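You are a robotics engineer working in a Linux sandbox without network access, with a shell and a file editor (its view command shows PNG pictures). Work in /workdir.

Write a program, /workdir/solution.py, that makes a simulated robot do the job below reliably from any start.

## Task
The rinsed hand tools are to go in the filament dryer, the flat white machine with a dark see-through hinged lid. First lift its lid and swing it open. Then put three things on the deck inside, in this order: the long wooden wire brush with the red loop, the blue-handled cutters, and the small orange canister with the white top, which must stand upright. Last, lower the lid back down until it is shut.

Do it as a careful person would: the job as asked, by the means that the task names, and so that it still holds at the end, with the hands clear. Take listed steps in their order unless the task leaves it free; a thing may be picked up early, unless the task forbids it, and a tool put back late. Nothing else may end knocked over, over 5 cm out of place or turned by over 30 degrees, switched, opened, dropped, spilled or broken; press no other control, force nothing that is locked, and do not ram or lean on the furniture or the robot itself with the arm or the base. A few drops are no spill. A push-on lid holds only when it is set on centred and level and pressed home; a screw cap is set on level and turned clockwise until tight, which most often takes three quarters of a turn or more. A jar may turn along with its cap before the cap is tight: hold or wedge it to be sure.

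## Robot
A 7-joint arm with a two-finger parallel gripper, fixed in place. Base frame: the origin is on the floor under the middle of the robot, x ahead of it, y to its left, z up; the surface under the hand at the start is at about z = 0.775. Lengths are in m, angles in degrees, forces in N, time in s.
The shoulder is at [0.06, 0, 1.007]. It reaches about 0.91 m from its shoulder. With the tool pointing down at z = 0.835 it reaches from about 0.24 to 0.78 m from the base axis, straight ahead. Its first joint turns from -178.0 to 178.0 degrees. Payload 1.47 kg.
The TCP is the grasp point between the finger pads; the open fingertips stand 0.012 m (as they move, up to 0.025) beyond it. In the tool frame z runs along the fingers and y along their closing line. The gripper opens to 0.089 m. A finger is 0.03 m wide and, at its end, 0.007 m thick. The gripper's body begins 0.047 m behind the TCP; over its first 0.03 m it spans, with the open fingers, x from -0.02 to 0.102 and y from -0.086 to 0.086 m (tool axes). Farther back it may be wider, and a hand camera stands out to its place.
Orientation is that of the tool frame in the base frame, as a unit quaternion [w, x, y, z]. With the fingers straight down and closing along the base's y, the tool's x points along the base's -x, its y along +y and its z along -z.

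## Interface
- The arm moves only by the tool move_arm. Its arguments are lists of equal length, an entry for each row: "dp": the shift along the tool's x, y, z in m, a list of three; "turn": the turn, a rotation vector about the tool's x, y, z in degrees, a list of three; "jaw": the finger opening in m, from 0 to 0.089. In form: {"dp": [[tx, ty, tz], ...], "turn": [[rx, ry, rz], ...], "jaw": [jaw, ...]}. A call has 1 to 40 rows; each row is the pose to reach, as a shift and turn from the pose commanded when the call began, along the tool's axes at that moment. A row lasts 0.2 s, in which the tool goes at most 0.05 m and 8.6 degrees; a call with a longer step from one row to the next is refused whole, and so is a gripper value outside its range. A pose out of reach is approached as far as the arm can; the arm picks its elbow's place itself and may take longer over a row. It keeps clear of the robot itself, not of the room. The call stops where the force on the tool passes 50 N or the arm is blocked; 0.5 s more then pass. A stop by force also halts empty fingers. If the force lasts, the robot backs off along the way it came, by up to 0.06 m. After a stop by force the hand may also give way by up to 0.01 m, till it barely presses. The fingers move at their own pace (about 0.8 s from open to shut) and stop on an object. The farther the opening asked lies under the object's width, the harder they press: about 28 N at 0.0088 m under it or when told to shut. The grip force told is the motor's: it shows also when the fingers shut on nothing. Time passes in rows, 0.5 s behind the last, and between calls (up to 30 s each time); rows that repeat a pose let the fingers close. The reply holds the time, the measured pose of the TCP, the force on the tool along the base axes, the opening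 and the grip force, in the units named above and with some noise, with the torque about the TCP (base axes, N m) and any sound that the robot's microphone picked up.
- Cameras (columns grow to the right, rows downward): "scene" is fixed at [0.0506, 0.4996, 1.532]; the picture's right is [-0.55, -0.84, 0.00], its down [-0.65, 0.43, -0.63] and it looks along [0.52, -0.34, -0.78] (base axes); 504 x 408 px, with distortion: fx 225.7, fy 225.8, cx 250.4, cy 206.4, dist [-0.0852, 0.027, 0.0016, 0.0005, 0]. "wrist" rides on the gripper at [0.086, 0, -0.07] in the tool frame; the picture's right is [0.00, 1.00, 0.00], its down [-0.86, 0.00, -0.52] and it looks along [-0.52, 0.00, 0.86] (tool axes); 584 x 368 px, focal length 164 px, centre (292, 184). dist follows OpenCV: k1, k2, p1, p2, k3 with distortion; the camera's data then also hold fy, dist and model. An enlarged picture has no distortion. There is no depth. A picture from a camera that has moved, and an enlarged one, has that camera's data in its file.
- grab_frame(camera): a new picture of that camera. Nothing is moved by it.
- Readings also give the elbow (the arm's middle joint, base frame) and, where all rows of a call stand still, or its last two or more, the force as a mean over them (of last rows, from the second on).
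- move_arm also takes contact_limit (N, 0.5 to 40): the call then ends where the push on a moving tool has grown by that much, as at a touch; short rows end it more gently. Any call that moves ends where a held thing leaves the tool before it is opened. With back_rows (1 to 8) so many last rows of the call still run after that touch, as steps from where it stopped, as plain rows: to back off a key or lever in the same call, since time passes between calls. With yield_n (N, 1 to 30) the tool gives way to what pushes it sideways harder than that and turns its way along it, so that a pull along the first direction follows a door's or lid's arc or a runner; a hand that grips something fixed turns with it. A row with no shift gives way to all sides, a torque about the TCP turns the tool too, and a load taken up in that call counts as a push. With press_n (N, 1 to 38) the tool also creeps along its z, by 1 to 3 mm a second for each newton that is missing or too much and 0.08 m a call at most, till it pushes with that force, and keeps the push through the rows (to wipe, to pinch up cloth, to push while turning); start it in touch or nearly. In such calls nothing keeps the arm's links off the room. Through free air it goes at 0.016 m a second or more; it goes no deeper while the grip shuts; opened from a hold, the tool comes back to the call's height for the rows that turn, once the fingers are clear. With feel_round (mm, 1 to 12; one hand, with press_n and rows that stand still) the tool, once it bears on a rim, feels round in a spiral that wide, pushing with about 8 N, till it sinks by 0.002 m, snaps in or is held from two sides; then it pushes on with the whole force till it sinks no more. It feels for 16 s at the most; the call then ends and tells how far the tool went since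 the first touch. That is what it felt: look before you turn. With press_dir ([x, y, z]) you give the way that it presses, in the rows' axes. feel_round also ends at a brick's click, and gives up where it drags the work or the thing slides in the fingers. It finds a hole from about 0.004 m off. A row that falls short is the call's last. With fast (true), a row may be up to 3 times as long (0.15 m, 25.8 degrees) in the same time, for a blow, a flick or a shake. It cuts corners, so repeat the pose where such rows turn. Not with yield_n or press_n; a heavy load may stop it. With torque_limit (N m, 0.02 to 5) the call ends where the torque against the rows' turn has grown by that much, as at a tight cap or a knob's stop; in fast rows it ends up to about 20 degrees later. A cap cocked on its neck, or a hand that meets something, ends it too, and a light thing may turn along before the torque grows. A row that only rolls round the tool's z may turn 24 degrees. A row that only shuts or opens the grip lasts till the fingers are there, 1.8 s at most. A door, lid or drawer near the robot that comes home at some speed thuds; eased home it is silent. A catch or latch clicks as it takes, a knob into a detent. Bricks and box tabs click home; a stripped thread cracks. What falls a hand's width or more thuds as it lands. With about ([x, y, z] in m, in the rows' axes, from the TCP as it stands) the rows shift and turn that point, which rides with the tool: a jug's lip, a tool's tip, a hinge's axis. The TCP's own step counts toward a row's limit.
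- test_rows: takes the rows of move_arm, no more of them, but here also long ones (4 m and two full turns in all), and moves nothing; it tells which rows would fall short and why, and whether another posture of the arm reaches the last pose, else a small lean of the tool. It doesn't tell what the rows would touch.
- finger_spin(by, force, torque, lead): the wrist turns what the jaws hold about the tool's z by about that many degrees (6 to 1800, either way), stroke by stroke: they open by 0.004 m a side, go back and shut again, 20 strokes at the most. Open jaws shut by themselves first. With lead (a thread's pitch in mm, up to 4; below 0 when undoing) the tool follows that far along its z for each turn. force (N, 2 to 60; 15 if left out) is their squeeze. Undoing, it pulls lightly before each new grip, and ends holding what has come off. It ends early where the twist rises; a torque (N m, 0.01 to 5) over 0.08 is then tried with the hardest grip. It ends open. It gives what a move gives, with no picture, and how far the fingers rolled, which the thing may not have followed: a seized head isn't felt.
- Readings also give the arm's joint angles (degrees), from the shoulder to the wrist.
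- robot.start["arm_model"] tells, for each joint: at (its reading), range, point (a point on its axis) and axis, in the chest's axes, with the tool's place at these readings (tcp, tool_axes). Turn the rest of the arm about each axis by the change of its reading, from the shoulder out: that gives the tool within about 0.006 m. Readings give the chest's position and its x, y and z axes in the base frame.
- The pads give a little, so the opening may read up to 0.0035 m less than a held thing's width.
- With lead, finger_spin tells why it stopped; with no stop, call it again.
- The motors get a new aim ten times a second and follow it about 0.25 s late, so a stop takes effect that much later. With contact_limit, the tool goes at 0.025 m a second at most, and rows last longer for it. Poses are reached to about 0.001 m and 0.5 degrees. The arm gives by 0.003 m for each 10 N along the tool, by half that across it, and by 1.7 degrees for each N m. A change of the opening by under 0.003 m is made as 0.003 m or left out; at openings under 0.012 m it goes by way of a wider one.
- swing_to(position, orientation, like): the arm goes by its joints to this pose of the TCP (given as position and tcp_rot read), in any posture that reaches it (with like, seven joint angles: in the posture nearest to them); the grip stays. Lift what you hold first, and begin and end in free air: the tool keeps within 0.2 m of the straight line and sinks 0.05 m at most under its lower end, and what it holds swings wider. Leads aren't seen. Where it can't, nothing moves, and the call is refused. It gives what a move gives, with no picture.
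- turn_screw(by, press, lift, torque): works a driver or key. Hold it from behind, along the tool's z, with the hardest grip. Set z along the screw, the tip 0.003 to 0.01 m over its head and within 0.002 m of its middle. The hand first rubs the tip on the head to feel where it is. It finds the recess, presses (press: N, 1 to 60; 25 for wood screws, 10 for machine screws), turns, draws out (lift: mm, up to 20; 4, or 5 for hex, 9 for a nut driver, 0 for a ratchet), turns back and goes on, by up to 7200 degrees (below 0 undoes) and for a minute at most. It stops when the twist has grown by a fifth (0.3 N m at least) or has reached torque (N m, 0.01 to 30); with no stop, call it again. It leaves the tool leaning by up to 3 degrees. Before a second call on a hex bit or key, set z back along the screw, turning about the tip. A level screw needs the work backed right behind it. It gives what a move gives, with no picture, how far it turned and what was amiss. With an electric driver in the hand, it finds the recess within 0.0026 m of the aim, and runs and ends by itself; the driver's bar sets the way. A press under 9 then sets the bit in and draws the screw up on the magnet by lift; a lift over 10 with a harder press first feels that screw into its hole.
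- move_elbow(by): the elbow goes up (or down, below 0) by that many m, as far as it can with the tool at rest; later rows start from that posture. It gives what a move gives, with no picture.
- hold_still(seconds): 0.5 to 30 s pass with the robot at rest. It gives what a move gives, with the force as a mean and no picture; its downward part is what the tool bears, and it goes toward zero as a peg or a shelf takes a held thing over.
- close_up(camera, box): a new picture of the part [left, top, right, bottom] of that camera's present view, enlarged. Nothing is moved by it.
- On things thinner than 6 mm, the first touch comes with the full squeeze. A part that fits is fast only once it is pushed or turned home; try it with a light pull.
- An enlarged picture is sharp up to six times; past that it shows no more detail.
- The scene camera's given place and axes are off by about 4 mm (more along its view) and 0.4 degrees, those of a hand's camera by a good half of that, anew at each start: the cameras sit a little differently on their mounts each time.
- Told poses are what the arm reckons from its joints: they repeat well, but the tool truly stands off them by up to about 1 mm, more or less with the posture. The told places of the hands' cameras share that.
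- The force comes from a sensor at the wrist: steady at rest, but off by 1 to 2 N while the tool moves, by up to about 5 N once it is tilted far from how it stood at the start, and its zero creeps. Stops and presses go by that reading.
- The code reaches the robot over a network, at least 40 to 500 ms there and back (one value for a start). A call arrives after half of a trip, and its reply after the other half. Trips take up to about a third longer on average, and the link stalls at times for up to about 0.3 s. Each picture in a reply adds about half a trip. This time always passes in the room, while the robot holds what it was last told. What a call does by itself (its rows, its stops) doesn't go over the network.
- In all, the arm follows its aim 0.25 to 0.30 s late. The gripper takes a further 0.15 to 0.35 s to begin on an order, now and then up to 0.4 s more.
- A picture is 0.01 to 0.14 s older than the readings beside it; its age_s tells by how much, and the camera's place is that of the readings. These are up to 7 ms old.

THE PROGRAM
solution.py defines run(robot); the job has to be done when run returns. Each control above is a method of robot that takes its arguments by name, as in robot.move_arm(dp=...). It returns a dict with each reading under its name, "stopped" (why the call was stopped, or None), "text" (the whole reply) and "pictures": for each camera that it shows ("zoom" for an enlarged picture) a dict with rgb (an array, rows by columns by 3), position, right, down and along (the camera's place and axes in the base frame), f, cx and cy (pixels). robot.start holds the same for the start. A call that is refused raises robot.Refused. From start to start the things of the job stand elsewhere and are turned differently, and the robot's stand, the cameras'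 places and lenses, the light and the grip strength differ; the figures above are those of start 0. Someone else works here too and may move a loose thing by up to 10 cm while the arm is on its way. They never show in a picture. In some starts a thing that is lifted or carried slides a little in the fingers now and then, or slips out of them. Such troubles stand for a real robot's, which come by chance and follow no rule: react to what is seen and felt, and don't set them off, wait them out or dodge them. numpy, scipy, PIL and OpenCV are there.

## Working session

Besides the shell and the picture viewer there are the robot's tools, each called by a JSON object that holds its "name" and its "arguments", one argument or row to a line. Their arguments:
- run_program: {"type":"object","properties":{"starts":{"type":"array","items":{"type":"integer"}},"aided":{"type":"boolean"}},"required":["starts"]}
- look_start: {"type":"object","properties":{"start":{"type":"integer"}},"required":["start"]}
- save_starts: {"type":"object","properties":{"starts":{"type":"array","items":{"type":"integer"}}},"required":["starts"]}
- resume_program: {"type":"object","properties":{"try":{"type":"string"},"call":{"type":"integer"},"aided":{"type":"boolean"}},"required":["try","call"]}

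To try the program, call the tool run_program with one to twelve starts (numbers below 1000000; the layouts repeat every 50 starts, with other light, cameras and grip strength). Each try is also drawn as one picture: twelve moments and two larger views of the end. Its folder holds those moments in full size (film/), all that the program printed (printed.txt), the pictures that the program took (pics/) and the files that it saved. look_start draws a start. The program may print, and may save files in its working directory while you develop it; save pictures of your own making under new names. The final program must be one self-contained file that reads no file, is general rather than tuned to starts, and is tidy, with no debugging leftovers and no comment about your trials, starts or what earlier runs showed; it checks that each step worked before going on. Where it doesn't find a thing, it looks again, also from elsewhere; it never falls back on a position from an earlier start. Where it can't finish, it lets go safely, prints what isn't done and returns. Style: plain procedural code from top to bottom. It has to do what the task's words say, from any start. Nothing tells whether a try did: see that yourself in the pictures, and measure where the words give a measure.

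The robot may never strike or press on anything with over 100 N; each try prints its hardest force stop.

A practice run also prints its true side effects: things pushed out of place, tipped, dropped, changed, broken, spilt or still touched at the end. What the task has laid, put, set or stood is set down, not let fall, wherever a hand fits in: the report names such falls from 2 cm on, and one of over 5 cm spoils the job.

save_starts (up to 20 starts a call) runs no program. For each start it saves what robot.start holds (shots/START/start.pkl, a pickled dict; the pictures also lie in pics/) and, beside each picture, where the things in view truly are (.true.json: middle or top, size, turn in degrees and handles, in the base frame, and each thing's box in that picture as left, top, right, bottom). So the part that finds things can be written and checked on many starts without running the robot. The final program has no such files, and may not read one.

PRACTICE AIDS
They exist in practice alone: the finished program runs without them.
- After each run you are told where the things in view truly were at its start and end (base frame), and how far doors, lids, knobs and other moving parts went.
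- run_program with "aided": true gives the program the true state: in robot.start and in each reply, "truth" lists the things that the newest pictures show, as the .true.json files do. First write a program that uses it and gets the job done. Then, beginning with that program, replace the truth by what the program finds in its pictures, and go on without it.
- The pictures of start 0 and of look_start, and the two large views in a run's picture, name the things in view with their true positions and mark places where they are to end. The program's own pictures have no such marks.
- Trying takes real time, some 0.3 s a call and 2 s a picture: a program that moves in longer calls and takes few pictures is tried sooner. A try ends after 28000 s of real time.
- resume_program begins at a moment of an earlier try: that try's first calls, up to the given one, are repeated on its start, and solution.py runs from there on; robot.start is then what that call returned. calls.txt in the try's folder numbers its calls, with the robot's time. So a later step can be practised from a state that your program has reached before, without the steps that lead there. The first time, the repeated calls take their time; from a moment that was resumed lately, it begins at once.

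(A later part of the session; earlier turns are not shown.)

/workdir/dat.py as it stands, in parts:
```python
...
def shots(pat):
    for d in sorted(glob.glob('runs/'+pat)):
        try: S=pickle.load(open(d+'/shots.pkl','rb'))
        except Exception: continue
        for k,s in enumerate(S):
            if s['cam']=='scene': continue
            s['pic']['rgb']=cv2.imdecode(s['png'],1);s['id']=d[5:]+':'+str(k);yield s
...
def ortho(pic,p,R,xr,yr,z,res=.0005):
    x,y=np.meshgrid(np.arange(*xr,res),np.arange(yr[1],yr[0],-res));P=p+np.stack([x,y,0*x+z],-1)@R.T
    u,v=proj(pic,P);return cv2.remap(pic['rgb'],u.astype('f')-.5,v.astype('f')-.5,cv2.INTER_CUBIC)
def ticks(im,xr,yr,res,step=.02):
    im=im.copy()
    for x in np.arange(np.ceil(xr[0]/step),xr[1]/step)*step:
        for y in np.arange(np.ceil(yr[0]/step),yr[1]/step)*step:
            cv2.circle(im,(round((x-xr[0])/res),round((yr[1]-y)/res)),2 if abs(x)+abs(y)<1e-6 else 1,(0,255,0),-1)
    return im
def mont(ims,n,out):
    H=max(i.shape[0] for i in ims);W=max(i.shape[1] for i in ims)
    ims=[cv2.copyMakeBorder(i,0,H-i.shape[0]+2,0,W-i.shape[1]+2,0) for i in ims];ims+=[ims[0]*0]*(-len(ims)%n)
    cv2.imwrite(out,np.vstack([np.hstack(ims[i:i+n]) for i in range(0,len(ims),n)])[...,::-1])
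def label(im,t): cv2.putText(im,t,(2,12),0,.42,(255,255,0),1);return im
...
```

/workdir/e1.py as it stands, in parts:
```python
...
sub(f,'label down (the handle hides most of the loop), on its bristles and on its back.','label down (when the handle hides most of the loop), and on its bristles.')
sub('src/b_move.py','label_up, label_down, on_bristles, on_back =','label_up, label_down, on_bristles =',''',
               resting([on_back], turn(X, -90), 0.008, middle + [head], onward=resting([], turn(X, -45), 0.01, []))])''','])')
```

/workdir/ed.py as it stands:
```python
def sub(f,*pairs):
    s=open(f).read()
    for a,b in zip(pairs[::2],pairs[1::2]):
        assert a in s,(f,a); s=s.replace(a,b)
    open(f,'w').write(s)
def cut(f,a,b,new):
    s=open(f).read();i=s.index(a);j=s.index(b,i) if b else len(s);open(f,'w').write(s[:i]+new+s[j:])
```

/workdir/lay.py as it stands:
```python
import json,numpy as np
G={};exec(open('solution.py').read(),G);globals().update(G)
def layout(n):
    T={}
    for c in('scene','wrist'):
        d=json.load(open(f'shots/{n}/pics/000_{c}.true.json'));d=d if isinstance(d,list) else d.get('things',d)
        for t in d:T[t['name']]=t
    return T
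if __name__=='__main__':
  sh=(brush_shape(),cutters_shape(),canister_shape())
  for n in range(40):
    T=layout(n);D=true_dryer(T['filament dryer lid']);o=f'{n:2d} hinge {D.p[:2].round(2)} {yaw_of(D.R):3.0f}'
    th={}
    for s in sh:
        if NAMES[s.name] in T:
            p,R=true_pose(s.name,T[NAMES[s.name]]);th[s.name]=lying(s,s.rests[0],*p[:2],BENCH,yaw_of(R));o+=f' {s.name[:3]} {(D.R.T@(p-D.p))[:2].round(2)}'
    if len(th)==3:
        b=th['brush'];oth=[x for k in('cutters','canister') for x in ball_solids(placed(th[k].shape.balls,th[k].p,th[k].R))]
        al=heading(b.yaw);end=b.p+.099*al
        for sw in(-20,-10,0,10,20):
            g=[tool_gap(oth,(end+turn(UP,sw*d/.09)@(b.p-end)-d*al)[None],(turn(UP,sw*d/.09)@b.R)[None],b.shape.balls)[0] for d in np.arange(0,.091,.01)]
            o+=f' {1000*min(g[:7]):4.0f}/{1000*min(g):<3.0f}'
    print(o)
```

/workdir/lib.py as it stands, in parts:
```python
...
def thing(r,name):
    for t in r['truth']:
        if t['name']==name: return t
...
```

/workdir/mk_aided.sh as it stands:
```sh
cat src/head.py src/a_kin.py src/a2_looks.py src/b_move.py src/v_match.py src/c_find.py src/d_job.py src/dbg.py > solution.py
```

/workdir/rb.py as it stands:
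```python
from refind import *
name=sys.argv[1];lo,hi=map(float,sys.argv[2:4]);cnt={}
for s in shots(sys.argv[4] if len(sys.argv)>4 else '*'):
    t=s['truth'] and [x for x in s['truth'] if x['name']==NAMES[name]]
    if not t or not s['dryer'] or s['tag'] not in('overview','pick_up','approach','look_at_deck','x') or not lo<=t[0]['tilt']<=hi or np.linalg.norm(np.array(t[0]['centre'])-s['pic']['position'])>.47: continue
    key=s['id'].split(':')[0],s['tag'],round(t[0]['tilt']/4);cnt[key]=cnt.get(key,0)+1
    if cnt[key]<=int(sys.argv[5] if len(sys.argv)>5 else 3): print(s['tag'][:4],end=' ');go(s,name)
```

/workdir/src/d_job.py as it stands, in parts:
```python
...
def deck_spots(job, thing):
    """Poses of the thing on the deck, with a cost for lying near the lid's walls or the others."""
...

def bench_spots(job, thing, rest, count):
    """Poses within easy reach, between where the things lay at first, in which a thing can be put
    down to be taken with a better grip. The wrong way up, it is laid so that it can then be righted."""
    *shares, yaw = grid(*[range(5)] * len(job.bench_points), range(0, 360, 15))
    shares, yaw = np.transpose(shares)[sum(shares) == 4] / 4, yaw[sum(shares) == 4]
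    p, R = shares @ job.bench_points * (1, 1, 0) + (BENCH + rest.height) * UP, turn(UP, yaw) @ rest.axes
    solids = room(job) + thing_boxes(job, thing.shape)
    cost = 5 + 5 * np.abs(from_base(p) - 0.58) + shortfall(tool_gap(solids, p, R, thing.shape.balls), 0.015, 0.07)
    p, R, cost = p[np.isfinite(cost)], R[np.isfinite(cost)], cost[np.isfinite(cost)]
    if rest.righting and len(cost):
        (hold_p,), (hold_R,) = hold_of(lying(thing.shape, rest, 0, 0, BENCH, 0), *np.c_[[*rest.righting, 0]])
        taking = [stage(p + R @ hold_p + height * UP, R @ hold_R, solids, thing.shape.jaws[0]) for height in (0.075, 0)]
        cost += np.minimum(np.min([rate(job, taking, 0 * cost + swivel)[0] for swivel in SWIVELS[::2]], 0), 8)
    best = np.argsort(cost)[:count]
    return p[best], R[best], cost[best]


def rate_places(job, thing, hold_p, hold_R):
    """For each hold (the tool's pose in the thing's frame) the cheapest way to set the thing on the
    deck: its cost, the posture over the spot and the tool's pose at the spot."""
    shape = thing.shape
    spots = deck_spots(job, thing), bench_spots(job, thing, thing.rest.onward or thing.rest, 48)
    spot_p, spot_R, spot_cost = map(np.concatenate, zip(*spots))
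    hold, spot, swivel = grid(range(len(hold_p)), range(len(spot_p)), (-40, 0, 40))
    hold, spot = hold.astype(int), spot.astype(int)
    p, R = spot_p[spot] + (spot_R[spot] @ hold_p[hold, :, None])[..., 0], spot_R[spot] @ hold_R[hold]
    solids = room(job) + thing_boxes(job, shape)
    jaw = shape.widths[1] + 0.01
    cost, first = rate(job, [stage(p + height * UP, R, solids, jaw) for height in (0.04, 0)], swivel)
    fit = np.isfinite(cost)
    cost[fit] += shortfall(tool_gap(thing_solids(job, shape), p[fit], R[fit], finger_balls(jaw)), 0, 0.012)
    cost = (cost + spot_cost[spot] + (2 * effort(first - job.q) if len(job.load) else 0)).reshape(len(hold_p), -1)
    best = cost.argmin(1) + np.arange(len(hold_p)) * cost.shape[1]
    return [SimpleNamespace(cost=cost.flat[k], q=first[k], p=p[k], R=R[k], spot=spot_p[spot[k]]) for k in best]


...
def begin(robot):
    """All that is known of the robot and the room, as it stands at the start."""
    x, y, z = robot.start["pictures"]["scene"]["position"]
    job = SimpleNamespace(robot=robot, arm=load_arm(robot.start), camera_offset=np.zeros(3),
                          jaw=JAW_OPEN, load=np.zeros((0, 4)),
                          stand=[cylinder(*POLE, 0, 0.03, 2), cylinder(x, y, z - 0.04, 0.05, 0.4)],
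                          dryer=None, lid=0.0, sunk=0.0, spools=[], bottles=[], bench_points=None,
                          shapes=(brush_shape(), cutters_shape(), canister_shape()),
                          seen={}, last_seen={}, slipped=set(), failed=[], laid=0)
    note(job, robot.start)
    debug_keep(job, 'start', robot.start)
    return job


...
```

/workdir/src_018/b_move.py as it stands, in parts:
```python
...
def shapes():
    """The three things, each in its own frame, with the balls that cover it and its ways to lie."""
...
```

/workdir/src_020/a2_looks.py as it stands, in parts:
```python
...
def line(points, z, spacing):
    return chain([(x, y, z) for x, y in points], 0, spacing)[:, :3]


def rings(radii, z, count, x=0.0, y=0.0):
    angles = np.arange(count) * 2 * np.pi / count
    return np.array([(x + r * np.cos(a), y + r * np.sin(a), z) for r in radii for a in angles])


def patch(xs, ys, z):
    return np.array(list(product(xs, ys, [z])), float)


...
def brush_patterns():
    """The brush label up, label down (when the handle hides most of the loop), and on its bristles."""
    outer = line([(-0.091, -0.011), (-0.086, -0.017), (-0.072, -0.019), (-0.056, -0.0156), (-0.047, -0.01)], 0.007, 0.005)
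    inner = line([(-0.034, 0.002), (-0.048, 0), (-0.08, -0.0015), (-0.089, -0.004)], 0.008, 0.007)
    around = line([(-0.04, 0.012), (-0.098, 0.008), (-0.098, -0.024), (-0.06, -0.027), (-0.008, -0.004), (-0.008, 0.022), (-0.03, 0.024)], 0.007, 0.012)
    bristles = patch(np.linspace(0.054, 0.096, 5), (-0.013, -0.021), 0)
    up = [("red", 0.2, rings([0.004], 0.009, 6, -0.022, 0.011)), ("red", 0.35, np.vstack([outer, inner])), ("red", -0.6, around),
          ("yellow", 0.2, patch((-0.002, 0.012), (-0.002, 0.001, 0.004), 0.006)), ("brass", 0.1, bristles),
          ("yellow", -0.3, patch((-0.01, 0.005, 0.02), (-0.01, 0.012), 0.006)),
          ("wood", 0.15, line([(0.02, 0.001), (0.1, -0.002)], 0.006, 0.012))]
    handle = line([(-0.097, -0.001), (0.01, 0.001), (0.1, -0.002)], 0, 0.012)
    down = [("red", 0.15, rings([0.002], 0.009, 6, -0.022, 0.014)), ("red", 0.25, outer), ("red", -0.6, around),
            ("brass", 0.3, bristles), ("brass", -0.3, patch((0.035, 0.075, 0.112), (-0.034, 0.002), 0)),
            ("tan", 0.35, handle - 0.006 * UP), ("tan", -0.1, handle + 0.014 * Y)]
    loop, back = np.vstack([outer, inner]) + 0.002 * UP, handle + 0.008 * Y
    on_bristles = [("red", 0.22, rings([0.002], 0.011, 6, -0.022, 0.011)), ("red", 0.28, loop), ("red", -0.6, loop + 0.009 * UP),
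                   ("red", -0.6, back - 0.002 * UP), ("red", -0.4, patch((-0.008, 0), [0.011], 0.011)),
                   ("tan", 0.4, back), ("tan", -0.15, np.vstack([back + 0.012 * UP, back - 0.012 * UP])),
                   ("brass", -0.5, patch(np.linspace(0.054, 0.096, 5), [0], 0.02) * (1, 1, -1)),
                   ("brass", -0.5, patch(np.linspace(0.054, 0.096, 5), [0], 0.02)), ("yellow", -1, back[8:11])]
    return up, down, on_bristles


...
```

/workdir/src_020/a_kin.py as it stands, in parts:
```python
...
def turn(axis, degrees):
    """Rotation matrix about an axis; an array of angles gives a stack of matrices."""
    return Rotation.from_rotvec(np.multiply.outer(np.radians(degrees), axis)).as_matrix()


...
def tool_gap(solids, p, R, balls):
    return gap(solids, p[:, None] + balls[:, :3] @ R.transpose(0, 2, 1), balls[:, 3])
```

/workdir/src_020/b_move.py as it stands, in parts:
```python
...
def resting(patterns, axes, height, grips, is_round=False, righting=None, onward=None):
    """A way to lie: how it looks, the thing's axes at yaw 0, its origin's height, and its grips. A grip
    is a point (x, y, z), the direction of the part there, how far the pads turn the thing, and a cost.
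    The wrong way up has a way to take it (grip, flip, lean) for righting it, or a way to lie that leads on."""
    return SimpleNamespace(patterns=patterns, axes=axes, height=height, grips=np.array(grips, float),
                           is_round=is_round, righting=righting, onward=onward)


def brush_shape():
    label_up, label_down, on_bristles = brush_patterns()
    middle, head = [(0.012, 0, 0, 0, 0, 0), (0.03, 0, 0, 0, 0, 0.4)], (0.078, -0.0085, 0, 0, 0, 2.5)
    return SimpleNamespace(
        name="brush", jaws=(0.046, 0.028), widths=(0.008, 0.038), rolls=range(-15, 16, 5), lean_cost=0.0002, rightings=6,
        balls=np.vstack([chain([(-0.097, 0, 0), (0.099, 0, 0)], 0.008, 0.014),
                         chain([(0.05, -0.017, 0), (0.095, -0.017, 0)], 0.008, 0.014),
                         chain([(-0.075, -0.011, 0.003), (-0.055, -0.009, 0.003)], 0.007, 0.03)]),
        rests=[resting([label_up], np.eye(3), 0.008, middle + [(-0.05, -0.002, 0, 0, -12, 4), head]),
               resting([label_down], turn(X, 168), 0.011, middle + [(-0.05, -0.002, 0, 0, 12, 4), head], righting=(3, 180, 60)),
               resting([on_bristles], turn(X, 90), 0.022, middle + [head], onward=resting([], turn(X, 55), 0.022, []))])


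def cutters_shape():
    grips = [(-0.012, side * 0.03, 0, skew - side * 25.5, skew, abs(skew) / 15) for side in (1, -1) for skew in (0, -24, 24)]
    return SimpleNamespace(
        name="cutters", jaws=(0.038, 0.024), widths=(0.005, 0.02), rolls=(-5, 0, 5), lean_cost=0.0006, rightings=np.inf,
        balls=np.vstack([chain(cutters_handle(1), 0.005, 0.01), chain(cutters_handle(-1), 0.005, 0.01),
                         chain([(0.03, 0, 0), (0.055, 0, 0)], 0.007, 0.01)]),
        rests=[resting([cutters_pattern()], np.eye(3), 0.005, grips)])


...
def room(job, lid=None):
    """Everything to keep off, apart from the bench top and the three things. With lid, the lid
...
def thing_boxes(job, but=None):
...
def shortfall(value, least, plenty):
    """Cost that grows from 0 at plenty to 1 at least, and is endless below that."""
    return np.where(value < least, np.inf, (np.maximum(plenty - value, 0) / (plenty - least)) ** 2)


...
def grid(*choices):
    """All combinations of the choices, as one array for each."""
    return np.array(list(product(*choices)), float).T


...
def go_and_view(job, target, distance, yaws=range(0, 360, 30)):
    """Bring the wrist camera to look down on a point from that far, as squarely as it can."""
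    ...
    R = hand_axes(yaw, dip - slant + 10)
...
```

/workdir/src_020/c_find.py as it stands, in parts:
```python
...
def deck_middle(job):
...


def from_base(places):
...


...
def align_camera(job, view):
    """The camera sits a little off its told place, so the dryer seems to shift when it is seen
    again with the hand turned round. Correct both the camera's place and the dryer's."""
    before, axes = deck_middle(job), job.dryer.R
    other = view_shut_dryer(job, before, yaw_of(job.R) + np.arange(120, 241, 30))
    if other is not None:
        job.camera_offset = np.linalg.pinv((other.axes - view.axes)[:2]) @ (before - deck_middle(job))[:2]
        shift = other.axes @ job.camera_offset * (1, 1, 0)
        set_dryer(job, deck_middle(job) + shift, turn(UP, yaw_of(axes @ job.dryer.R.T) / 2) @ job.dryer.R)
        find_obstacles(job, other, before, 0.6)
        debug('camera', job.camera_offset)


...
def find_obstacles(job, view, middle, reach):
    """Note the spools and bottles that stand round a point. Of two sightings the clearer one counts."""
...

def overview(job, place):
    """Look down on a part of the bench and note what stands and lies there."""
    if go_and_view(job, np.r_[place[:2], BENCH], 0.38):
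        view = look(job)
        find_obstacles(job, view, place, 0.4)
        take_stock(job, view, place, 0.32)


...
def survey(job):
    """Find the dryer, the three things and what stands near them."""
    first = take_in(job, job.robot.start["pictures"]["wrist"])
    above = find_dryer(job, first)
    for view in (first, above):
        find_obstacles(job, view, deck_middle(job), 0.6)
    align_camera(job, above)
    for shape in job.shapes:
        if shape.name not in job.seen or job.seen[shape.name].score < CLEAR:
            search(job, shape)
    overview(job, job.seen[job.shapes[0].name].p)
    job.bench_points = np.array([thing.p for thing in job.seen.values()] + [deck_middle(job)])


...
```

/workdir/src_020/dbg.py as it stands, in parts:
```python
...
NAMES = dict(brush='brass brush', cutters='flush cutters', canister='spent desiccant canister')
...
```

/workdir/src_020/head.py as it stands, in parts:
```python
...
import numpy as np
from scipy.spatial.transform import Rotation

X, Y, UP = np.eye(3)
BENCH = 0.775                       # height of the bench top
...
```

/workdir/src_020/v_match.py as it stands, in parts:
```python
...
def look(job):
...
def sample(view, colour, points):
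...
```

```bash
cd /workdir && python3 - <<'E'
from ed import *
cut('src/a2_looks.py','               resting([on_bristles]','def cutters_shape','''               resting([on_bristles], turn(X, 90), 0.022, middle + [head], onward=resting([], turn(X, 55), 0.022, [])),
               resting([label_up], turn(X, -64), 0.01, middle, onward=resting([], turn(X, -24), 0.012, []))])


''')
sub('src/a2_looks.py','rolls=range(-15, 16, 5)','rolls=range(-10, 11, 5)')
E
sh mk_aided.sh; python3 rb.py brush 60 70 '02[02]*' 4 | cut -c1-200 | sed 's/at \[.*true.*tilt//;s/[0-9]L:[0-9.]* //g'; python3 rb.py brush 0 10 '021_start[27]*' 1 | cut -c1-200 | sed 's/at \[.*true.*tilt//;s/[0-9]L:[0-9.]* //g' | cut -d'|' -f3 | paste - - -
```

```text
over 119:16  0.60 rest 0  64 ERR 3mm -6deg || 0:0.60 1:0.34 2:0.44 0.6s
over 119:17  0.62 rest 0  64 ERR 3mm -5deg || 0:0.62 1:0.43 2:0.47 0.7s
over 119:18  0.75 rest 0  64 ERR 2mm -2deg || 0:0.75 1:0.40 2:0.37 0.7s
appr 119:19  0.61 rest 0  64 ERR 3mm -5deg || 0:0.61 1:0.45 2:0.52 0.6s
over 119:20  0.57 rest 0  64 ERR 10mm -10deg || 0:0.57 1:0.44 2:0.55 0.7s
appr 119:24  0.76 rest 0  64 ERR 3mm -5deg || 0:0.76 1:0.41 2:0.49 0.7s
appr 119:27  0.56 rest 2  64 ERR 35mm 9deg || 0:0.55 1:0.35 2:0.56 0.6s
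appr 119:32  0.57 rest 0  64 ERR 13mm -6deg || 0:0.57 1:0.44 2:0.53 0.6s
over 128:10  0.66 rest 0  64 ERR 3mm -6deg || 0:0.66 1:0.30 2:0.49 0.6s
over 128:11  0.77 rest 0  64 ERR 3mm -6deg || 0:0.77 1:0.36 2:0.47 0.7s
appr 128:12  0.82 rest 0  64 ERR 2mm -5deg || 0:0.82 1:0.36 2:0.45 0.6s
over 128:13  0.66 rest 0  64 ERR 4mm -6deg || 0:0.66 1:0.37 2:0.51 0.7s
over 128:14  0.74 rest 0  64 ERR 3mm -6deg || 0:0.74 1:0.35 2:0.46 0.7s
appr 128:23  0.72 rest 0  64 ERR 5mm -7deg || 0:0.72 1:0.50 2:0.52 0.6s
look 128:25  0.59 rest 0  63 ERR 4mm -9deg || 0:0.59 1:0.42 2:0.52 0.7s
appr 128:29  0.65 rest 0  63 ERR 4mm -8deg || 0:0.65 1:0.51 2:0.58 0.7s
look 128:31  0.60 rest 0  63 ERR 4mm -10deg || 0:0.60 1:0.51 2:0.52 0.7s
appr 128:35  0.67 rest 0  63 ERR 3mm -8deg || 0:0.67 1:0.49 2:0.54 0.6s
look 128:37  0.61 rest 0  63 ERR 4mm -9deg || 0:0.61 1:0.50 2:0.51 0.7s
look 128:40  0.61 rest 0  64 ERR 4mm -11deg || 0:0.61 1:0.51 2:0.52 0.7s
 0:0.93 1:0.49 2:0.60 0.5s	 0:0.88 1:0.44 2:0.50 0.6s	 0:0.96 1:0.43 2:0.50 0.5s
 0:0.95 1:0.53 2:0.66 0.5s	 0:0.96 1:0.39 2:0.42 0.8s	 0:0.92 1:0.51 2:0.61 0.5s
 0:0.98 1:0.33 2:0.46 0.6s	 0:0.87 1:0.45 2:0.53 0.5s	 0:0.92 1:0.55 2:0.42 0.5s
 0:0.92 1:0.39 2:0.44 0.7s	 0:0.83 1:0.45 2:0.59 0.6s	 0:0.91 1:0.48 2:0.63 0.6s
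 0:0.87 1:0.40 2:0.44 0.5s	 0:0.97 1:0.51 2:0.54 0.5s	 0:0.91 1:0.43 2:0.43 0.7s
 0:0.85 1:0.38 2:0.58 0.6s	 0:0.89 1:0.47 2:0.60 0.6s	 0:0.92 1:0.50 2:0.42 0.6s
 0:0.94 1:0.54 2:0.43 0.5s	 0:0.96 1:0.40 2:0.41 0.7s	 0:0.90 1:0.40 2:0.51 0.6s
 0:0.83 1:0.44 2:0.44 0.6s	 0:0.89 1:0.46 2:0.47 0.5s	 0:0.95 1:0.51 2:0.57 0.5s
 0:0.93 1:0.43 2:0.44 0.8s	 0:0.93 1:0.51 2:0.58 0.6s	 0:0.85 2:0.53 0.6s
 0:0.94 1:0.50 2:0.56 0.5s	 0:0.89 1:0.58 2:0.44 0.5s	 0:0.90 1:0.38 2:0.43 0.7s
 0:0.79 1:0.42 2:0.52 0.6s	 0:0.89 1:0.48 2:0.60 0.6s	 0:0.93 1:0.49 2:0.62 0.5s
 0:0.98 1:0.51 2:0.58 0.6s	 0:0.96 1:0.39 2:0.45 0.8s	Traceback (most recent call last):
  File "<stdin>", line 2, in <module>
  File "/workdir/ed.py", line 7, in cut
    s=open(f).read();i=s.index(a);j=s.index(b,i) if b else len(s);open(f,'w').write(s[:i]+new+s[j:])
                       ~~~~~~~^^^
ValueError: substring not found
```

```bash
cd /workdir && grep -n "on_bristles" src/*.py | cut -c1-200; grep -n "^def " src/a2_looks.py src/b_move.py | head -30
```

```text
src/a2_looks.py:72:    on_bristles = [("red", 0.22, rings([0.002], 0.011, 6, -0.022, 0.011)), ("red", 0.28, loop), ("red", -0.6, loop + 0.009 * UP),
src/a2_looks.py:77:    return up, down, on_bristles
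src/b_move.py:14:    label_up, label_down, on_bristles = brush_patterns()
src/b_move.py:23:               resting([on_bristles], turn(X, 90), 0.022, middle + [head], onward=resting([], turn(X, 55), 0.022, []))])
src/a2_looks.py:5:def chain(points, radius, spacing):
src/a2_looks.py:13:def cutters_handle(side):
src/a2_looks.py:17:def line(points, z, spacing):
src/a2_looks.py:21:def rings(radii, z, count, x=0.0, y=0.0):
src/a2_looks.py:26:def patch(xs, ys, z):
src/a2_looks.py:30:def square(half, z):
src/a2_looks.py:35:def dryer_patterns():
src/a2_looks.py:47:def spool_pattern():
src/a2_looks.py:52:def bottle_pattern():
src/a2_looks.py:57:def brush_patterns():
src/a2_looks.py:80:def cutters_pattern():
src/a2_looks.py:87:def canister_patterns():
src/b_move.py:5:def resting(patterns, axes, height, grips, is_round=False, righting=None, onward=None):
src/b_move.py:13:def brush_shape():
src/b_move.py:26:def cutters_shape():
src/b_move.py:35:def canister_shape():
src/b_move.py:46:def lying(shape, rest, x, y, floor, yaw):
src/b_move.py:52:def leaning(job, shape, rest, x, y, yaw):
src/b_move.py:69:def placed(balls, p, R):
src/b_move.py:73:def ball_solids(balls):
src/b_move.py:77:def lid_axes(dryer, angle):
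src/b_move.py:81:def dryer_solids(dryer):
src/b_move.py:86:def lid_solids(dryer, angle):
src/b_move.py:92:def thing_solids(job, but=None):
src/b_move.py:97:def room(job, lid=None):
src/b_move.py:112:def measured(job):
src/b_move.py:117:def note(job, reply, aim=None):
src/b_move.py:125:def glide(job, poses, step=0.03, **options):
src/b_move.py:144:def set_jaw(job, opening):
src/b_move.py:151:def bench_solid():
```

```bash
cd /workdir && python3 - <<'E' || exit
from ed import *
cut('src/b_move.py','               resting([on_bristles]','def cutters_shape','''               resting([on_bristles], turn(X, 90), 0.022, middle + [head], onward=resting([], turn(X, 55), 0.022, [])),
               resting([label_up], turn(X, -64), 0.01, middle, onward=resting([], turn(X, -24), 0.012, []))])


''')
sub('src/b_move.py','rolls=range(-15, 16, 5)','rolls=range(-10, 11, 5)')
E
sh mk_aided.sh; python3 rb.py brush 60 70 '02[02]*' 4 | cut -c1-200 | sed 's/at \[.*true.*tilt//;s/[0-9]L:[0-9.]* //g'; python3 rb.py brush 0 10 '021_start[27]*' 1 | cut -c1-200 | sed 's/at \[.*true.*tilt//;s/[012]L:[0-9.]* //g;s/[12]:[0-9.]* //g' | cut -d'|' -f3 | paste - - - -
```

```text
over 119:16  0.60 rest 0  64 ERR 3mm -6deg || 0:0.60 1:0.34 2:0.44 3:0.58 0.9s
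over 119:17  0.63 rest 3  64 ERR 4mm -1deg || 0:0.62 1:0.43 2:0.47 3:0.63 0.9s
over 119:18  0.77 rest 3  64 ERR 7mm -1deg || 0:0.75 1:0.40 2:0.37 3:0.77 0.9s
appr 119:19  0.73 rest 3  64 ERR 8mm -4deg || 0:0.61 1:0.45 2:0.52 3:0.73 0.8s
over 119:20  0.57 rest 0  64 ERR 10mm -10deg || 0:0.57 1:0.44 2:0.55 3:0.52 0.9s
appr 119:24  0.76 rest 0  64 ERR 3mm -5deg || 0:0.76 1:0.41 2:0.49 3:0.76 0.9s
appr 119:27  0.75 rest 3  64 ERR 8mm -4deg || 0:0.55 1:0.35 2:0.56 3:0.75 0.8s
appr 119:32  0.71 rest 3  64 ERR 8mm -4deg || 0:0.57 1:0.44 2:0.53 3:0.71 0.9s
over 128:10  0.66 rest 0  64 ERR 3mm -6deg || 0:0.66 1:0.30 2:0.49 3:0.64 0.9s
over 128:11  0.77 rest 0  64 ERR 3mm -6deg || 0:0.77 1:0.36 2:0.47 3:0.69 0.9s
appr 128:12  0.82 rest 0  64 ERR 2mm -5deg || 0:0.82 1:0.36 2:0.45 3:0.75 0.8s
over 128:13  0.68 rest 3  64 ERR 8mm -5deg || 0:0.66 1:0.37 2:0.51 3:0.68 0.9s
over 128:14  0.74 rest 0  64 ERR 3mm -6deg || 0:0.74 1:0.35 2:0.46 3:0.69 0.9s
appr 128:23  0.74 rest 3  64 ERR 6mm -5deg || 0:0.72 1:0.50 2:0.52 3:0.74 0.9s
look 128:25  0.64 rest 3  63 ERR 5mm -7deg || 0:0.59 1:0.42 2:0.52 3:0.64 1.0s
appr 128:29  0.71 rest 3  63 ERR 5mm -7deg || 0:0.65 1:0.51 2:0.58 3:0.71 1.0s
look 128:31  0.64 rest 3  63 ERR 5mm -7deg || 0:0.60 1:0.51 2:0.52 3:0.64 1.0s
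appr 128:35  0.73 rest 3  63 ERR 5mm -7deg || 0:0.67 1:0.49 2:0.54 3:0.73 0.9s
look 128:37  0.63 rest 3  63 ERR 5mm -7deg || 0:0.61 1:0.50 2:0.51 3:0.63 0.9s
look 128:40  0.61 rest 0  64 ERR 4mm -11deg || 0:0.61 1:0.51 2:0.52 3:0.60 0.9s
 0:0.93 3:0.86 3L:0.60 0.8s	 0:0.88 3:0.67 3L:0.53 0.8s	 0:0.96 3:0.66 0.7s	 0:0.95 3:0.69 0.7s
 0:0.96 3:0.68 1.0s	 0:0.92 3:0.87 3L:0.59 0.7s	 0:0.98 3:0.62 3L:0.33 0.8s	 0:0.87 3:0.63 0.7s
 0:0.92 3:0.65 0.7s	 0:0.92 3:0.66 0.9s	 0:0.83 3:0.80 3L:0.60 0.8s	 0:0.91 3:0.63 3L:0.57 0.8s
 0:0.87 3:0.60 0.7s	 0:0.97 3:0.62 0.7s	 0:0.91 3:0.64 0.9s	 0:0.85 3:0.84 3L:0.58 0.8s
 0:0.89 3:0.56 3L:0.68 0.8s	 0:0.92 3:0.66 0.7s	 0:0.94 3:0.65 0.7s	 0:0.96 3:0.67 1.0s
 0:0.90 3:0.89 3L:0.71 0.8s	 0:0.83 3:0.58 3L:0.73 0.8s	 0:0.89 3:0.63 0.8s	 0:0.95 3:0.67 0.8s
 0:0.93 3:0.66 1.1s	 0:0.93 3:0.91 3L:0.61 0.8s	 0:0.85 3:0.63 3L:0.70 0.8s	 0:0.94 3:0.67 0.7s
 0:0.89 3:0.65 0.7s	 0:0.90 3:0.65 0.9s	 0:0.79 3:0.79 3L:0.49 0.8s	 0:0.89 3:0.48 3L:0.53 0.8s
 0:0.93 3:0.65 0.8s	 0:0.98 3:0.66 0.8s	 0:0.96 3:0.64 1.0s	
```

```bash
cd /workdir && python3 - <<'E'
from refind import *
S=list(shots('022_start128'));ims=[]
for k in (25,29,23,22):
    s=S[k];t=s['all'][NAMES['brush']];c=np.array(t['centre']);R=turn(UP,t['yaw']+90-5.5);print(k,c,(s['pic']['position']-c)@R)
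    xr,yr=(-.12,.12),(-.04,.04)
    ims.append(label(ticks(ortho(s['pic'],c,R,xr,yr,0.008,.00025),xr,yr,.00025,.01),f"{k}"))
mont(ims,1,'v/b128.png')
E
```

```text
25 [ 0.421 -0.538  0.845] [ 0.0082 -0.0124  0.2559]
29 [ 0.421 -0.538  0.845] [-0.0181  0.0066  0.1925]
23 [ 0.44  -0.352  0.79 ] [-0.0401  0.0106  0.1867]
22 [ 0.44  -0.352  0.79 ] [0.0658 0.1371 0.3657]
```

View /workdir/v/b128.png

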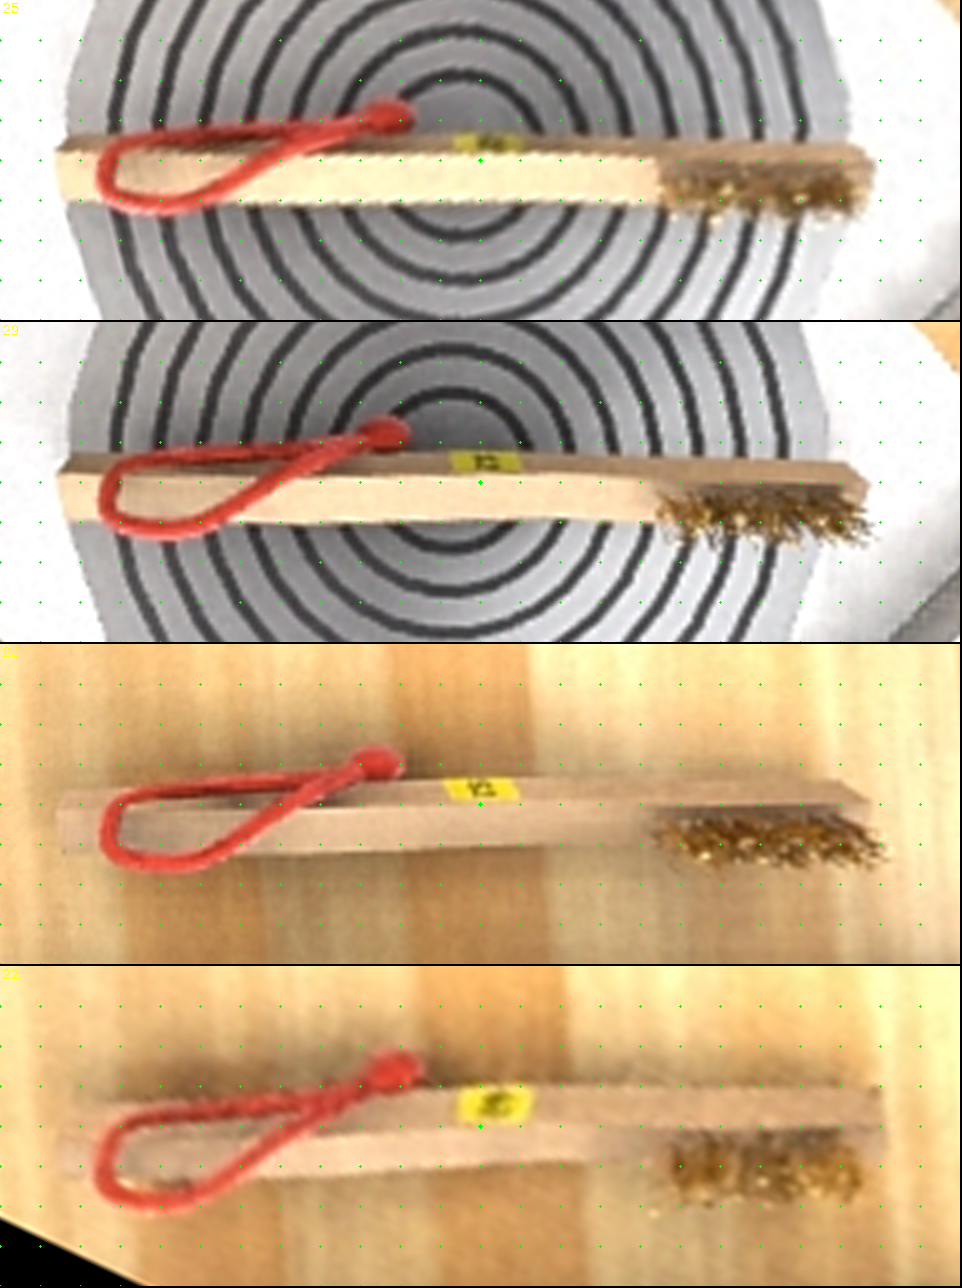

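```bash
cd /workdir && python3 - <<'E' || exit
from ed import *
sub('src/a2_looks.py','''    return up, down, on_bristles''','''    loop = np.vstack([line([(-0.093, 0.001), (-0.092, -0.006), (-0.08, -0.009), (-0.065, -0.005), (-0.05, 0.004)], 0.017, 0.005),
                      line([(-0.085, 0.0065), (-0.06, 0.0085), (-0.036, 0.01)], 0.009, 0.007)])
    on_back = [("red", 0.2, rings([0.003], 0.005, 6, -0.022, 0.014)), ("red", 0.35, loop), ("red", -0.6, around + 0.007 * Y),
               ("yellow", 0.15, patch((-0.003, 0.003, 0.008), [0.007], 0.003)),
               ("yellow", -0.4, patch((-0.003, 0.003, 0.008), (-0.002, -0.006), 0.01)),
               ("brass", 0.2, patch(np.linspace(0.054, 0.092, 5), (-0.003, -0.007), 0.018)),
               ("wood", 0.15, line([(-0.04, -0.003), (0.04, -0.002)], 0.008, 0.012))]
    return up, down, on_bristles, [(colour, weight, points @ turn(X, -64)) for colour, weight, points in on_back]''',
'''    """The brush label up, label down (when the handle hides most of the loop), and on its bristles."""''',
'''    """The brush label up, label down (when the handle hides most of the loop), on its bristles and on its back."""''')
sub('src/b_move.py','label_up, label_down, on_bristles = ','label_up, label_down, on_bristles, on_back = ','resting([label_up], turn(X, -64)','resting([on_back], turn(X, -64)')
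E
sh mk_aided.sh; python3 rb.py brush 60 70 '02[02]*' 4 | cut -c1-200 | sed 's/at \[.*true.*tilt//;s/[0-9]L:[0-9.]* //g'; python3 rb.py brush 0 10 '021_start[27]*' 1 | cut -c1-200 | sed 's/at \[.*true.*tilt//;s/[012]L:[0-9.]* //g;s/[12]:[0-9.]* //g' | cut -d'|' -f3 | paste - - - -
```

```text
over 119:16  0.68 rest 3  64 ERR 8mm -3deg || 0:0.60 1:0.34 2:0.44 3:0.68 0.8s
over 119:17  0.76 rest 3  64 ERR 5mm -3deg || 0:0.62 1:0.43 2:0.47 3:0.76 0.9s
over 119:18  0.75 rest 0  64 ERR 2mm -2deg || 0:0.75 1:0.40 2:0.37 3:0.75 0.9s
appr 119:19  0.83 rest 3  64 ERR 10mm -4deg || 0:0.61 1:0.45 2:0.52 3:0.83 0.8s
over 119:20  0.72 rest 3  64 ERR 9mm -4deg || 0:0.57 1:0.44 2:0.55 3:0.72 0.9s
appr 119:24  0.88 rest 3  64 ERR 5mm -4deg || 0:0.76 1:0.41 2:0.49 3:0.88 0.9s
appr 119:27  0.82 rest 3  64 ERR 11mm -4deg || 0:0.55 1:0.35 2:0.56 3:0.82 0.8s
appr 119:32  0.82 rest 3  64 ERR 9mm -4deg || 0:0.57 1:0.44 2:0.53 3:0.82 0.8s
over 128:10  0.72 rest 3  64 ERR 8mm -4deg || 0:0.66 1:0.30 2:0.49 3:0.72 0.8s
over 128:11  0.81 rest 3  64 ERR 7mm -4deg || 0:0.77 1:0.36 2:0.47 3:0.81 0.9s
appr 128:12  0.82 rest 0  64 ERR 2mm -5deg || 0:0.82 1:0.36 2:0.45 3:0.79 0.8s
over 128:13  0.85 rest 3  64 ERR 10mm -5deg || 0:0.66 1:0.37 2:0.51 3:0.85 0.9s
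over 128:14  0.77 rest 3  64 ERR 8mm -5deg || 0:0.74 1:0.35 2:0.46 3:0.77 0.9s
appr 128:23  0.89 rest 3  64 ERR 9mm -5deg || 0:0.72 1:0.50 2:0.52 3:0.89 0.8s
look 128:25  0.78 rest 3  63 ERR 7mm -6deg || 0:0.59 1:0.42 2:0.52 3:0.78 0.9s
appr 128:29  0.88 rest 3  63 ERR 5mm -5deg || 0:0.65 1:0.51 2:0.58 3:0.88 0.9s
look 128:31  0.83 rest 3  63 ERR 7mm -6deg || 0:0.60 1:0.51 2:0.52 3:0.83 1.0s
appr 128:35  0.90 rest 3  63 ERR 7mm -6deg || 0:0.67 1:0.49 2:0.54 3:0.90 0.9s
look 128:37  0.84 rest 3  63 ERR 7mm -6deg || 0:0.61 1:0.50 2:0.51 3:0.84 1.0s
look 128:40  0.85 rest 3  64 ERR 7mm -6deg || 0:0.61 1:0.51 2:0.52 3:0.85 0.9s
 0:0.93 3:0.90 3L:0.71 0.7s	 0:0.88 3:0.75 3L:0.46 0.7s	 0:0.96 3:0.84 0.7s	 0:0.95 3:0.77 0.7s
 0:0.96 3:0.66 1.0s	 0:0.92 3:0.91 3L:0.68 0.7s	 0:0.98 3:0.84 3L:0.52 0.7s	 0:0.87 3:0.76 3L:0.30 0.7s
 0:0.92 3:0.84 0.7s	 0:0.92 3:0.63 0.8s	 0:0.83 3:0.81 3L:0.66 0.7s	 0:0.91 3:0.85 3L:0.52 0.7s
 0:0.87 3:0.78 0.7s	 0:0.97 3:0.96 0.7s	 0:0.91 3:0.67 0.9s	 0:0.85 3:0.86 3L:0.68 0.8s
 0:0.89 3:0.81 3L:0.53 0.8s	 0:0.92 3:0.80 0.7s	 0:0.94 3:0.84 0.7s	 0:0.96 3:0.65 1.0s
 0:0.90 3:0.87 3L:0.71 0.8s	 0:0.83 3:0.72 3L:0.71 0.8s	 0:0.89 3:0.77 0.7s	 0:0.95 3:0.79 0.7s
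 0:0.93 3:0.67 1.0s	 0:0.93 3:0.88 3L:0.68 0.8s	 0:0.85 3:0.77 3L:0.66 0.8s	 0:0.94 3:0.81 3L:0.29 0.7s
 0:0.89 3:0.82 0.7s	 0:0.90 3:0.66 0.9s	 0:0.79 3:0.77 3L:0.68 0.7s	 0:0.89 3:0.82 3L:0.52 0.8s
 0:0.93 3:0.84 0.7s	 0:0.98 3:0.82 0.7s	 0:0.96 3:0.66 1.0s	
```

```bash
cd /workdir && python3 - <<'E' || exit
from ed import *
sub('src/a2_looks.py','on_back = [("red", 0.2,','on_back = [("red", 0.18,','("red", 0.35, loop), ("red", -0.6, around + 0.007','("red", 0.33, loop), ("red", -0.6, around + 0.007','("wood", 0.15, line([(-0.04, -0.003)','("wood", 0.14, line([(-0.04, -0.003)')
sub('src/c_find.py','''def overview(job, place):
    """Look down on a part of the bench and note what stands and lies there."""
    if go_and_view(job, np.r_[place[:2], BENCH], 0.38):
        view = look(job)
        find_obstacles(job, view, place, 0.4)
''','''def note_bare_bench(job, view):
    """Mark the places on the map of the bench at which its bare wood shows from above."""
    wood = sample(view, "wood", job.bench_map[:, None] + rings([0.008, 0.022], 0, 8)).mean(1)
    job.bare |= (wood > 0.85) & (from_base(job.bench_map - view.eye) < 0.4)


def overview(job, place):
    """Look down on a part of the bench and note what stands and lies there."""
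    if go_and_view(job, np.r_[place[:2], BENCH], 0.38):
        view = look(job)
        find_obstacles(job, view, place, 0.4)
        note_bare_bench(job, view)
''','''    job.bench_points = np.array([thing.p for thing in job.seen.values()] + [deck_middle(job)])
''','''    job.home = np.mean([thing.p for thing in job.seen.values()], 0)
''','''        find_obstacles(job, other, before, 0.6)
''','''        find_obstacles(job, other, before, 0.6)
        note_bare_bench(job, other)
''','''        find_obstacles(job, view, deck_middle(job), 0.6)
    align_camera''','''        find_obstacles(job, view, deck_middle(job), 0.6)
    note_bare_bench(job, above)
    align_camera''')
cut('src/d_job.py','def bench_spots','    if rest.righting and len(cost)','''def bench_spots(job, thing, rest, count):
    """Poses on the bare bench, within easy reach and out of the way of the thing that is due, in which
    a thing can be put down for a while. The wrong way up, it is laid so that it can then be righted."""
    bare = job.bench_map[job.bare & (from_base(job.bench_map - job.home) < 0.33)]
    place, yaw = grid(range(len(bare)), range(0, 360, 15))
    p, R = bare[place.astype(int)] + rest.height * UP, turn(UP, yaw) @ rest.axes
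    solids = room(job) + thing_boxes(job, thing.shape)
    cost = 5 + 5 * np.abs(from_base(p) - 0.58) + shortfall(tool_gap(solids, p, R, thing.shape.balls), 0.015, 0.07)
    cost[KDTree(bare).query(p[:, None] + thing.shape.balls[:, :3] @ R.transpose(0, 2, 1))[0].max(1) > 0.045] = np.inf
    due = job.seen.get(job.shapes[job.laid].name)
    if due is not None:
        cost += 3 * shortfall(from_base(p - due.p), 0.1, 0.32)
    p, R, cost = p[np.isfinite(cost)], R[np.isfinite(cost)], cost[np.isfinite(cost)]
''')
sub('src/head.py','from scipy.spatial.transform','from scipy.spatial import KDTree\nfrom scipy.spatial.transform')
sub('src/d_job.py','''    best = np.argsort(cost)[:count]
    return p[best], R[best], cost[best]
''','''    kind = np.rint(R[:, :2].reshape(-1, 6) * 100) @ np.arange(1, 7) ** 3
    order = np.argsort(cost)
    best = order[np.argsort([np.sum(kind[order[:k]] == kind[way]) for k, way in enumerate(order[:2000])], kind="stable")][:count]
    return p[best], R[best], cost[best]
''') if 0 else None
sub('src/d_job.py','''    spots = deck_spots(job, thing), bench_spots(job, thing, thing.rest.onward or thing.rest, 48)
''','''    spots = [bench_spots(job, thing, thing.rest.onward or thing.rest, 48)]
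    spots += [deck_spots(job, thing)] if shape is job.shapes[job.laid] else []
''','''bottles=[], bench_points=None,''','''bottles=[],
                          bench_map=bench_map, bare=np.zeros(len(bench_map), bool), home=None,''',
'''    job = SimpleNamespace(robot=robot, arm''','''    bench_map = patch(np.arange(-0.3, 0.91, 0.03), np.arange(-0.9, 0.91, 0.03), BENCH)
    job = SimpleNamespace(robot=robot, arm''')
E
sed -n '/^def bench_spots/,/^# ---/p' src/d_job.py; sed -n '/^def carry_to_deck/,/^def begin/p' src/d_job.py
```

```text
def bench_spots(job, thing, rest, count):
    """Poses on the bare bench, within easy reach and out of the way of the thing that is due, in which
    a thing can be put down for a while. The wrong way up, it is laid so that it can then be righted."""
    bare = job.bench_map[job.bare & (from_base(job.bench_map - job.home) < 0.33)]
    place, yaw = grid(range(len(bare)), range(0, 360, 15))
    p, R = bare[place.astype(int)] + rest.height * UP, turn(UP, yaw) @ rest.axes
    solids = room(job) + thing_boxes(job, thing.shape)
    cost = 5 + 5 * np.abs(from_base(p) - 0.58) + shortfall(tool_gap(solids, p, R, thing.shape.balls), 0.015, 0.07)
    cost[KDTree(bare).query(p[:, None] + thing.shape.balls[:, :3] @ R.transpose(0, 2, 1))[0].max(1) > 0.045] = np.inf
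    due = job.seen.get(job.shapes[job.laid].name)
    if due is not None:
        cost += 3 * shortfall(from_base(p - due.p), 0.1, 0.32)
    p, R, cost = p[np.isfinite(cost)], R[np.isfinite(cost)], cost[np.isfinite(cost)]
    if rest.righting and len(cost):
        (hold_p,), (hold_R,) = hold_of(lying(thing.shape, rest, 0, 0, BENCH, 0), *np.c_[[*rest.righting, 0]])
        taking = [stage(p + R @ hold_p + height * UP, R @ hold_R, solids, thing.shape.jaws[0]) for height in (0.075, 0)]
        cost += np.minimum(np.min([rate(job, taking, 0 * cost + swivel)[0] for swivel in SWIVELS[::2]], 0), 8)
    best = np.argsort(cost)[:count]
    return p[best], R[best], cost[best]


def rate_places(job, thing, hold_p, hold_R):
    """For each hold (the tool's pose in the thing's frame) the cheapest way to set the thing on the
    deck: its cost, the posture over the spot and the tool's pose at the spot."""
    shape = thing.shape
    spots = [bench_spots(job, thing, thing.rest.onward or thing.rest, 48)]
    spots += [deck_spots(job, thing)] if shape is job.shapes[job.laid] else []
    spot_p, spot_R, spot_cost = map(np.concatenate, zip(*spots))
    hold, spot, swivel = grid(range(len(hold_p)), range(len(spot_p)), (-40, 0, 40))
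    hold, spot = hold.astype(int), spot.astype(int)
    p, R = spot_p[spot] + (spot_R[spot] @ hold_p[hold, :, None])[..., 0], spot_R[spot] @ hold_R[hold]
    solids = room(job) + thing_boxes(job, shape)
    jaw = shape.widths[1] + 0.01
    cost, first = rate(job, [stage(p + height * UP, R, solids, jaw) for height in (0.04, 0)], swivel)
    fit = np.isfinite(cost)
    cost[fit] += shortfall(tool_gap(thing_solids(job, shape), p[fit], R[fit], finger_balls(jaw)), 0, 0.012)
    cost = (cost + spot_cost[spot] + (2 * effort(first - job.q) if len(job.load) else 0)).reshape(len(hold_p), -1)
    best = cost.argmin(1) + np.arange(len(hold_p)) * cost.shape[1]
    return [SimpleNamespace(cost=cost.flat[k], q=first[k], p=p[k], R=R[k], spot=spot_p[spot[k]]) for k in best]


# ---------------------------------------------------------------- picking up and setting down
def carry_to_deck(job, hold):
    """Bring the held thing over a free spot of the deck. Gives the place, or None."""
    for _ in range(3):
        place, = rate_places(job, hold.thing, hold.p, hold.R)
        debug('place', place.cost, place.q, job.dryer.R.T @ (place.spot - job.dryer.p) - DECK)
        if not (np.isfinite(place.cost) and travel(job, place.q) and holds(job, hold.thing.shape)):
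            debug_state(job, 'not carried')
            return None
        before, laid = dict(job.seen), job.laid
        glance_at_deck(job)
        count_laid(job)
        if job.laid < laid:
            return None
        if all(same_place(job.seen[name], before[name]) for name in before):
            return place
    return None


def lay_next(job):
    """Try to bring the next thing to the deck; where that fails it is put back or was lost."""
    shape = job.shapes[job.laid]
    thing = job.seen.get(shape.name) or search(job, shape)
    flat_on_bench = not (thing.rest.is_round or thing.leans or on_deck(thing) or draw_length(job, thing))
    if len(job.failed) >= 3 and flat_on_bench and drag_clear(job, thing):
        job.failed = []
        return
    hold = pick_up(job, thing)
    if hold is None:
        return
    shape.rightings -= hold.thing.rest is not shape.rests[0]
    if turns_over(hold.thing, hold.way) and turn_over(job, hold):
        return
    place = carry_to_deck(job, hold)
    if place is None:
        if holds(job, shape):
            travel(job, hold.q)
        put_down(job, shape, hold.thing.p[2])
        return
    job.last_seen[shape.name] = place.spot
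    job.laid += put_down(job, shape, place.p[2])
    job.sunk += 3
    look_at_deck(job)
    debug_placed(job, shape, place.spot)
    count_laid(job)


def load_deck(job):
    """Lay the things in their order. When one has to be laid again, the later ones follow it."""
    count_laid(job)
    for _ in range(24):
        if job.laid == len(job.shapes):
            return
        lay_next(job)
    raise Unfinished(f"the {job.shapes[job.laid].name} could not be brought to the deck")


def begin(robot):
```

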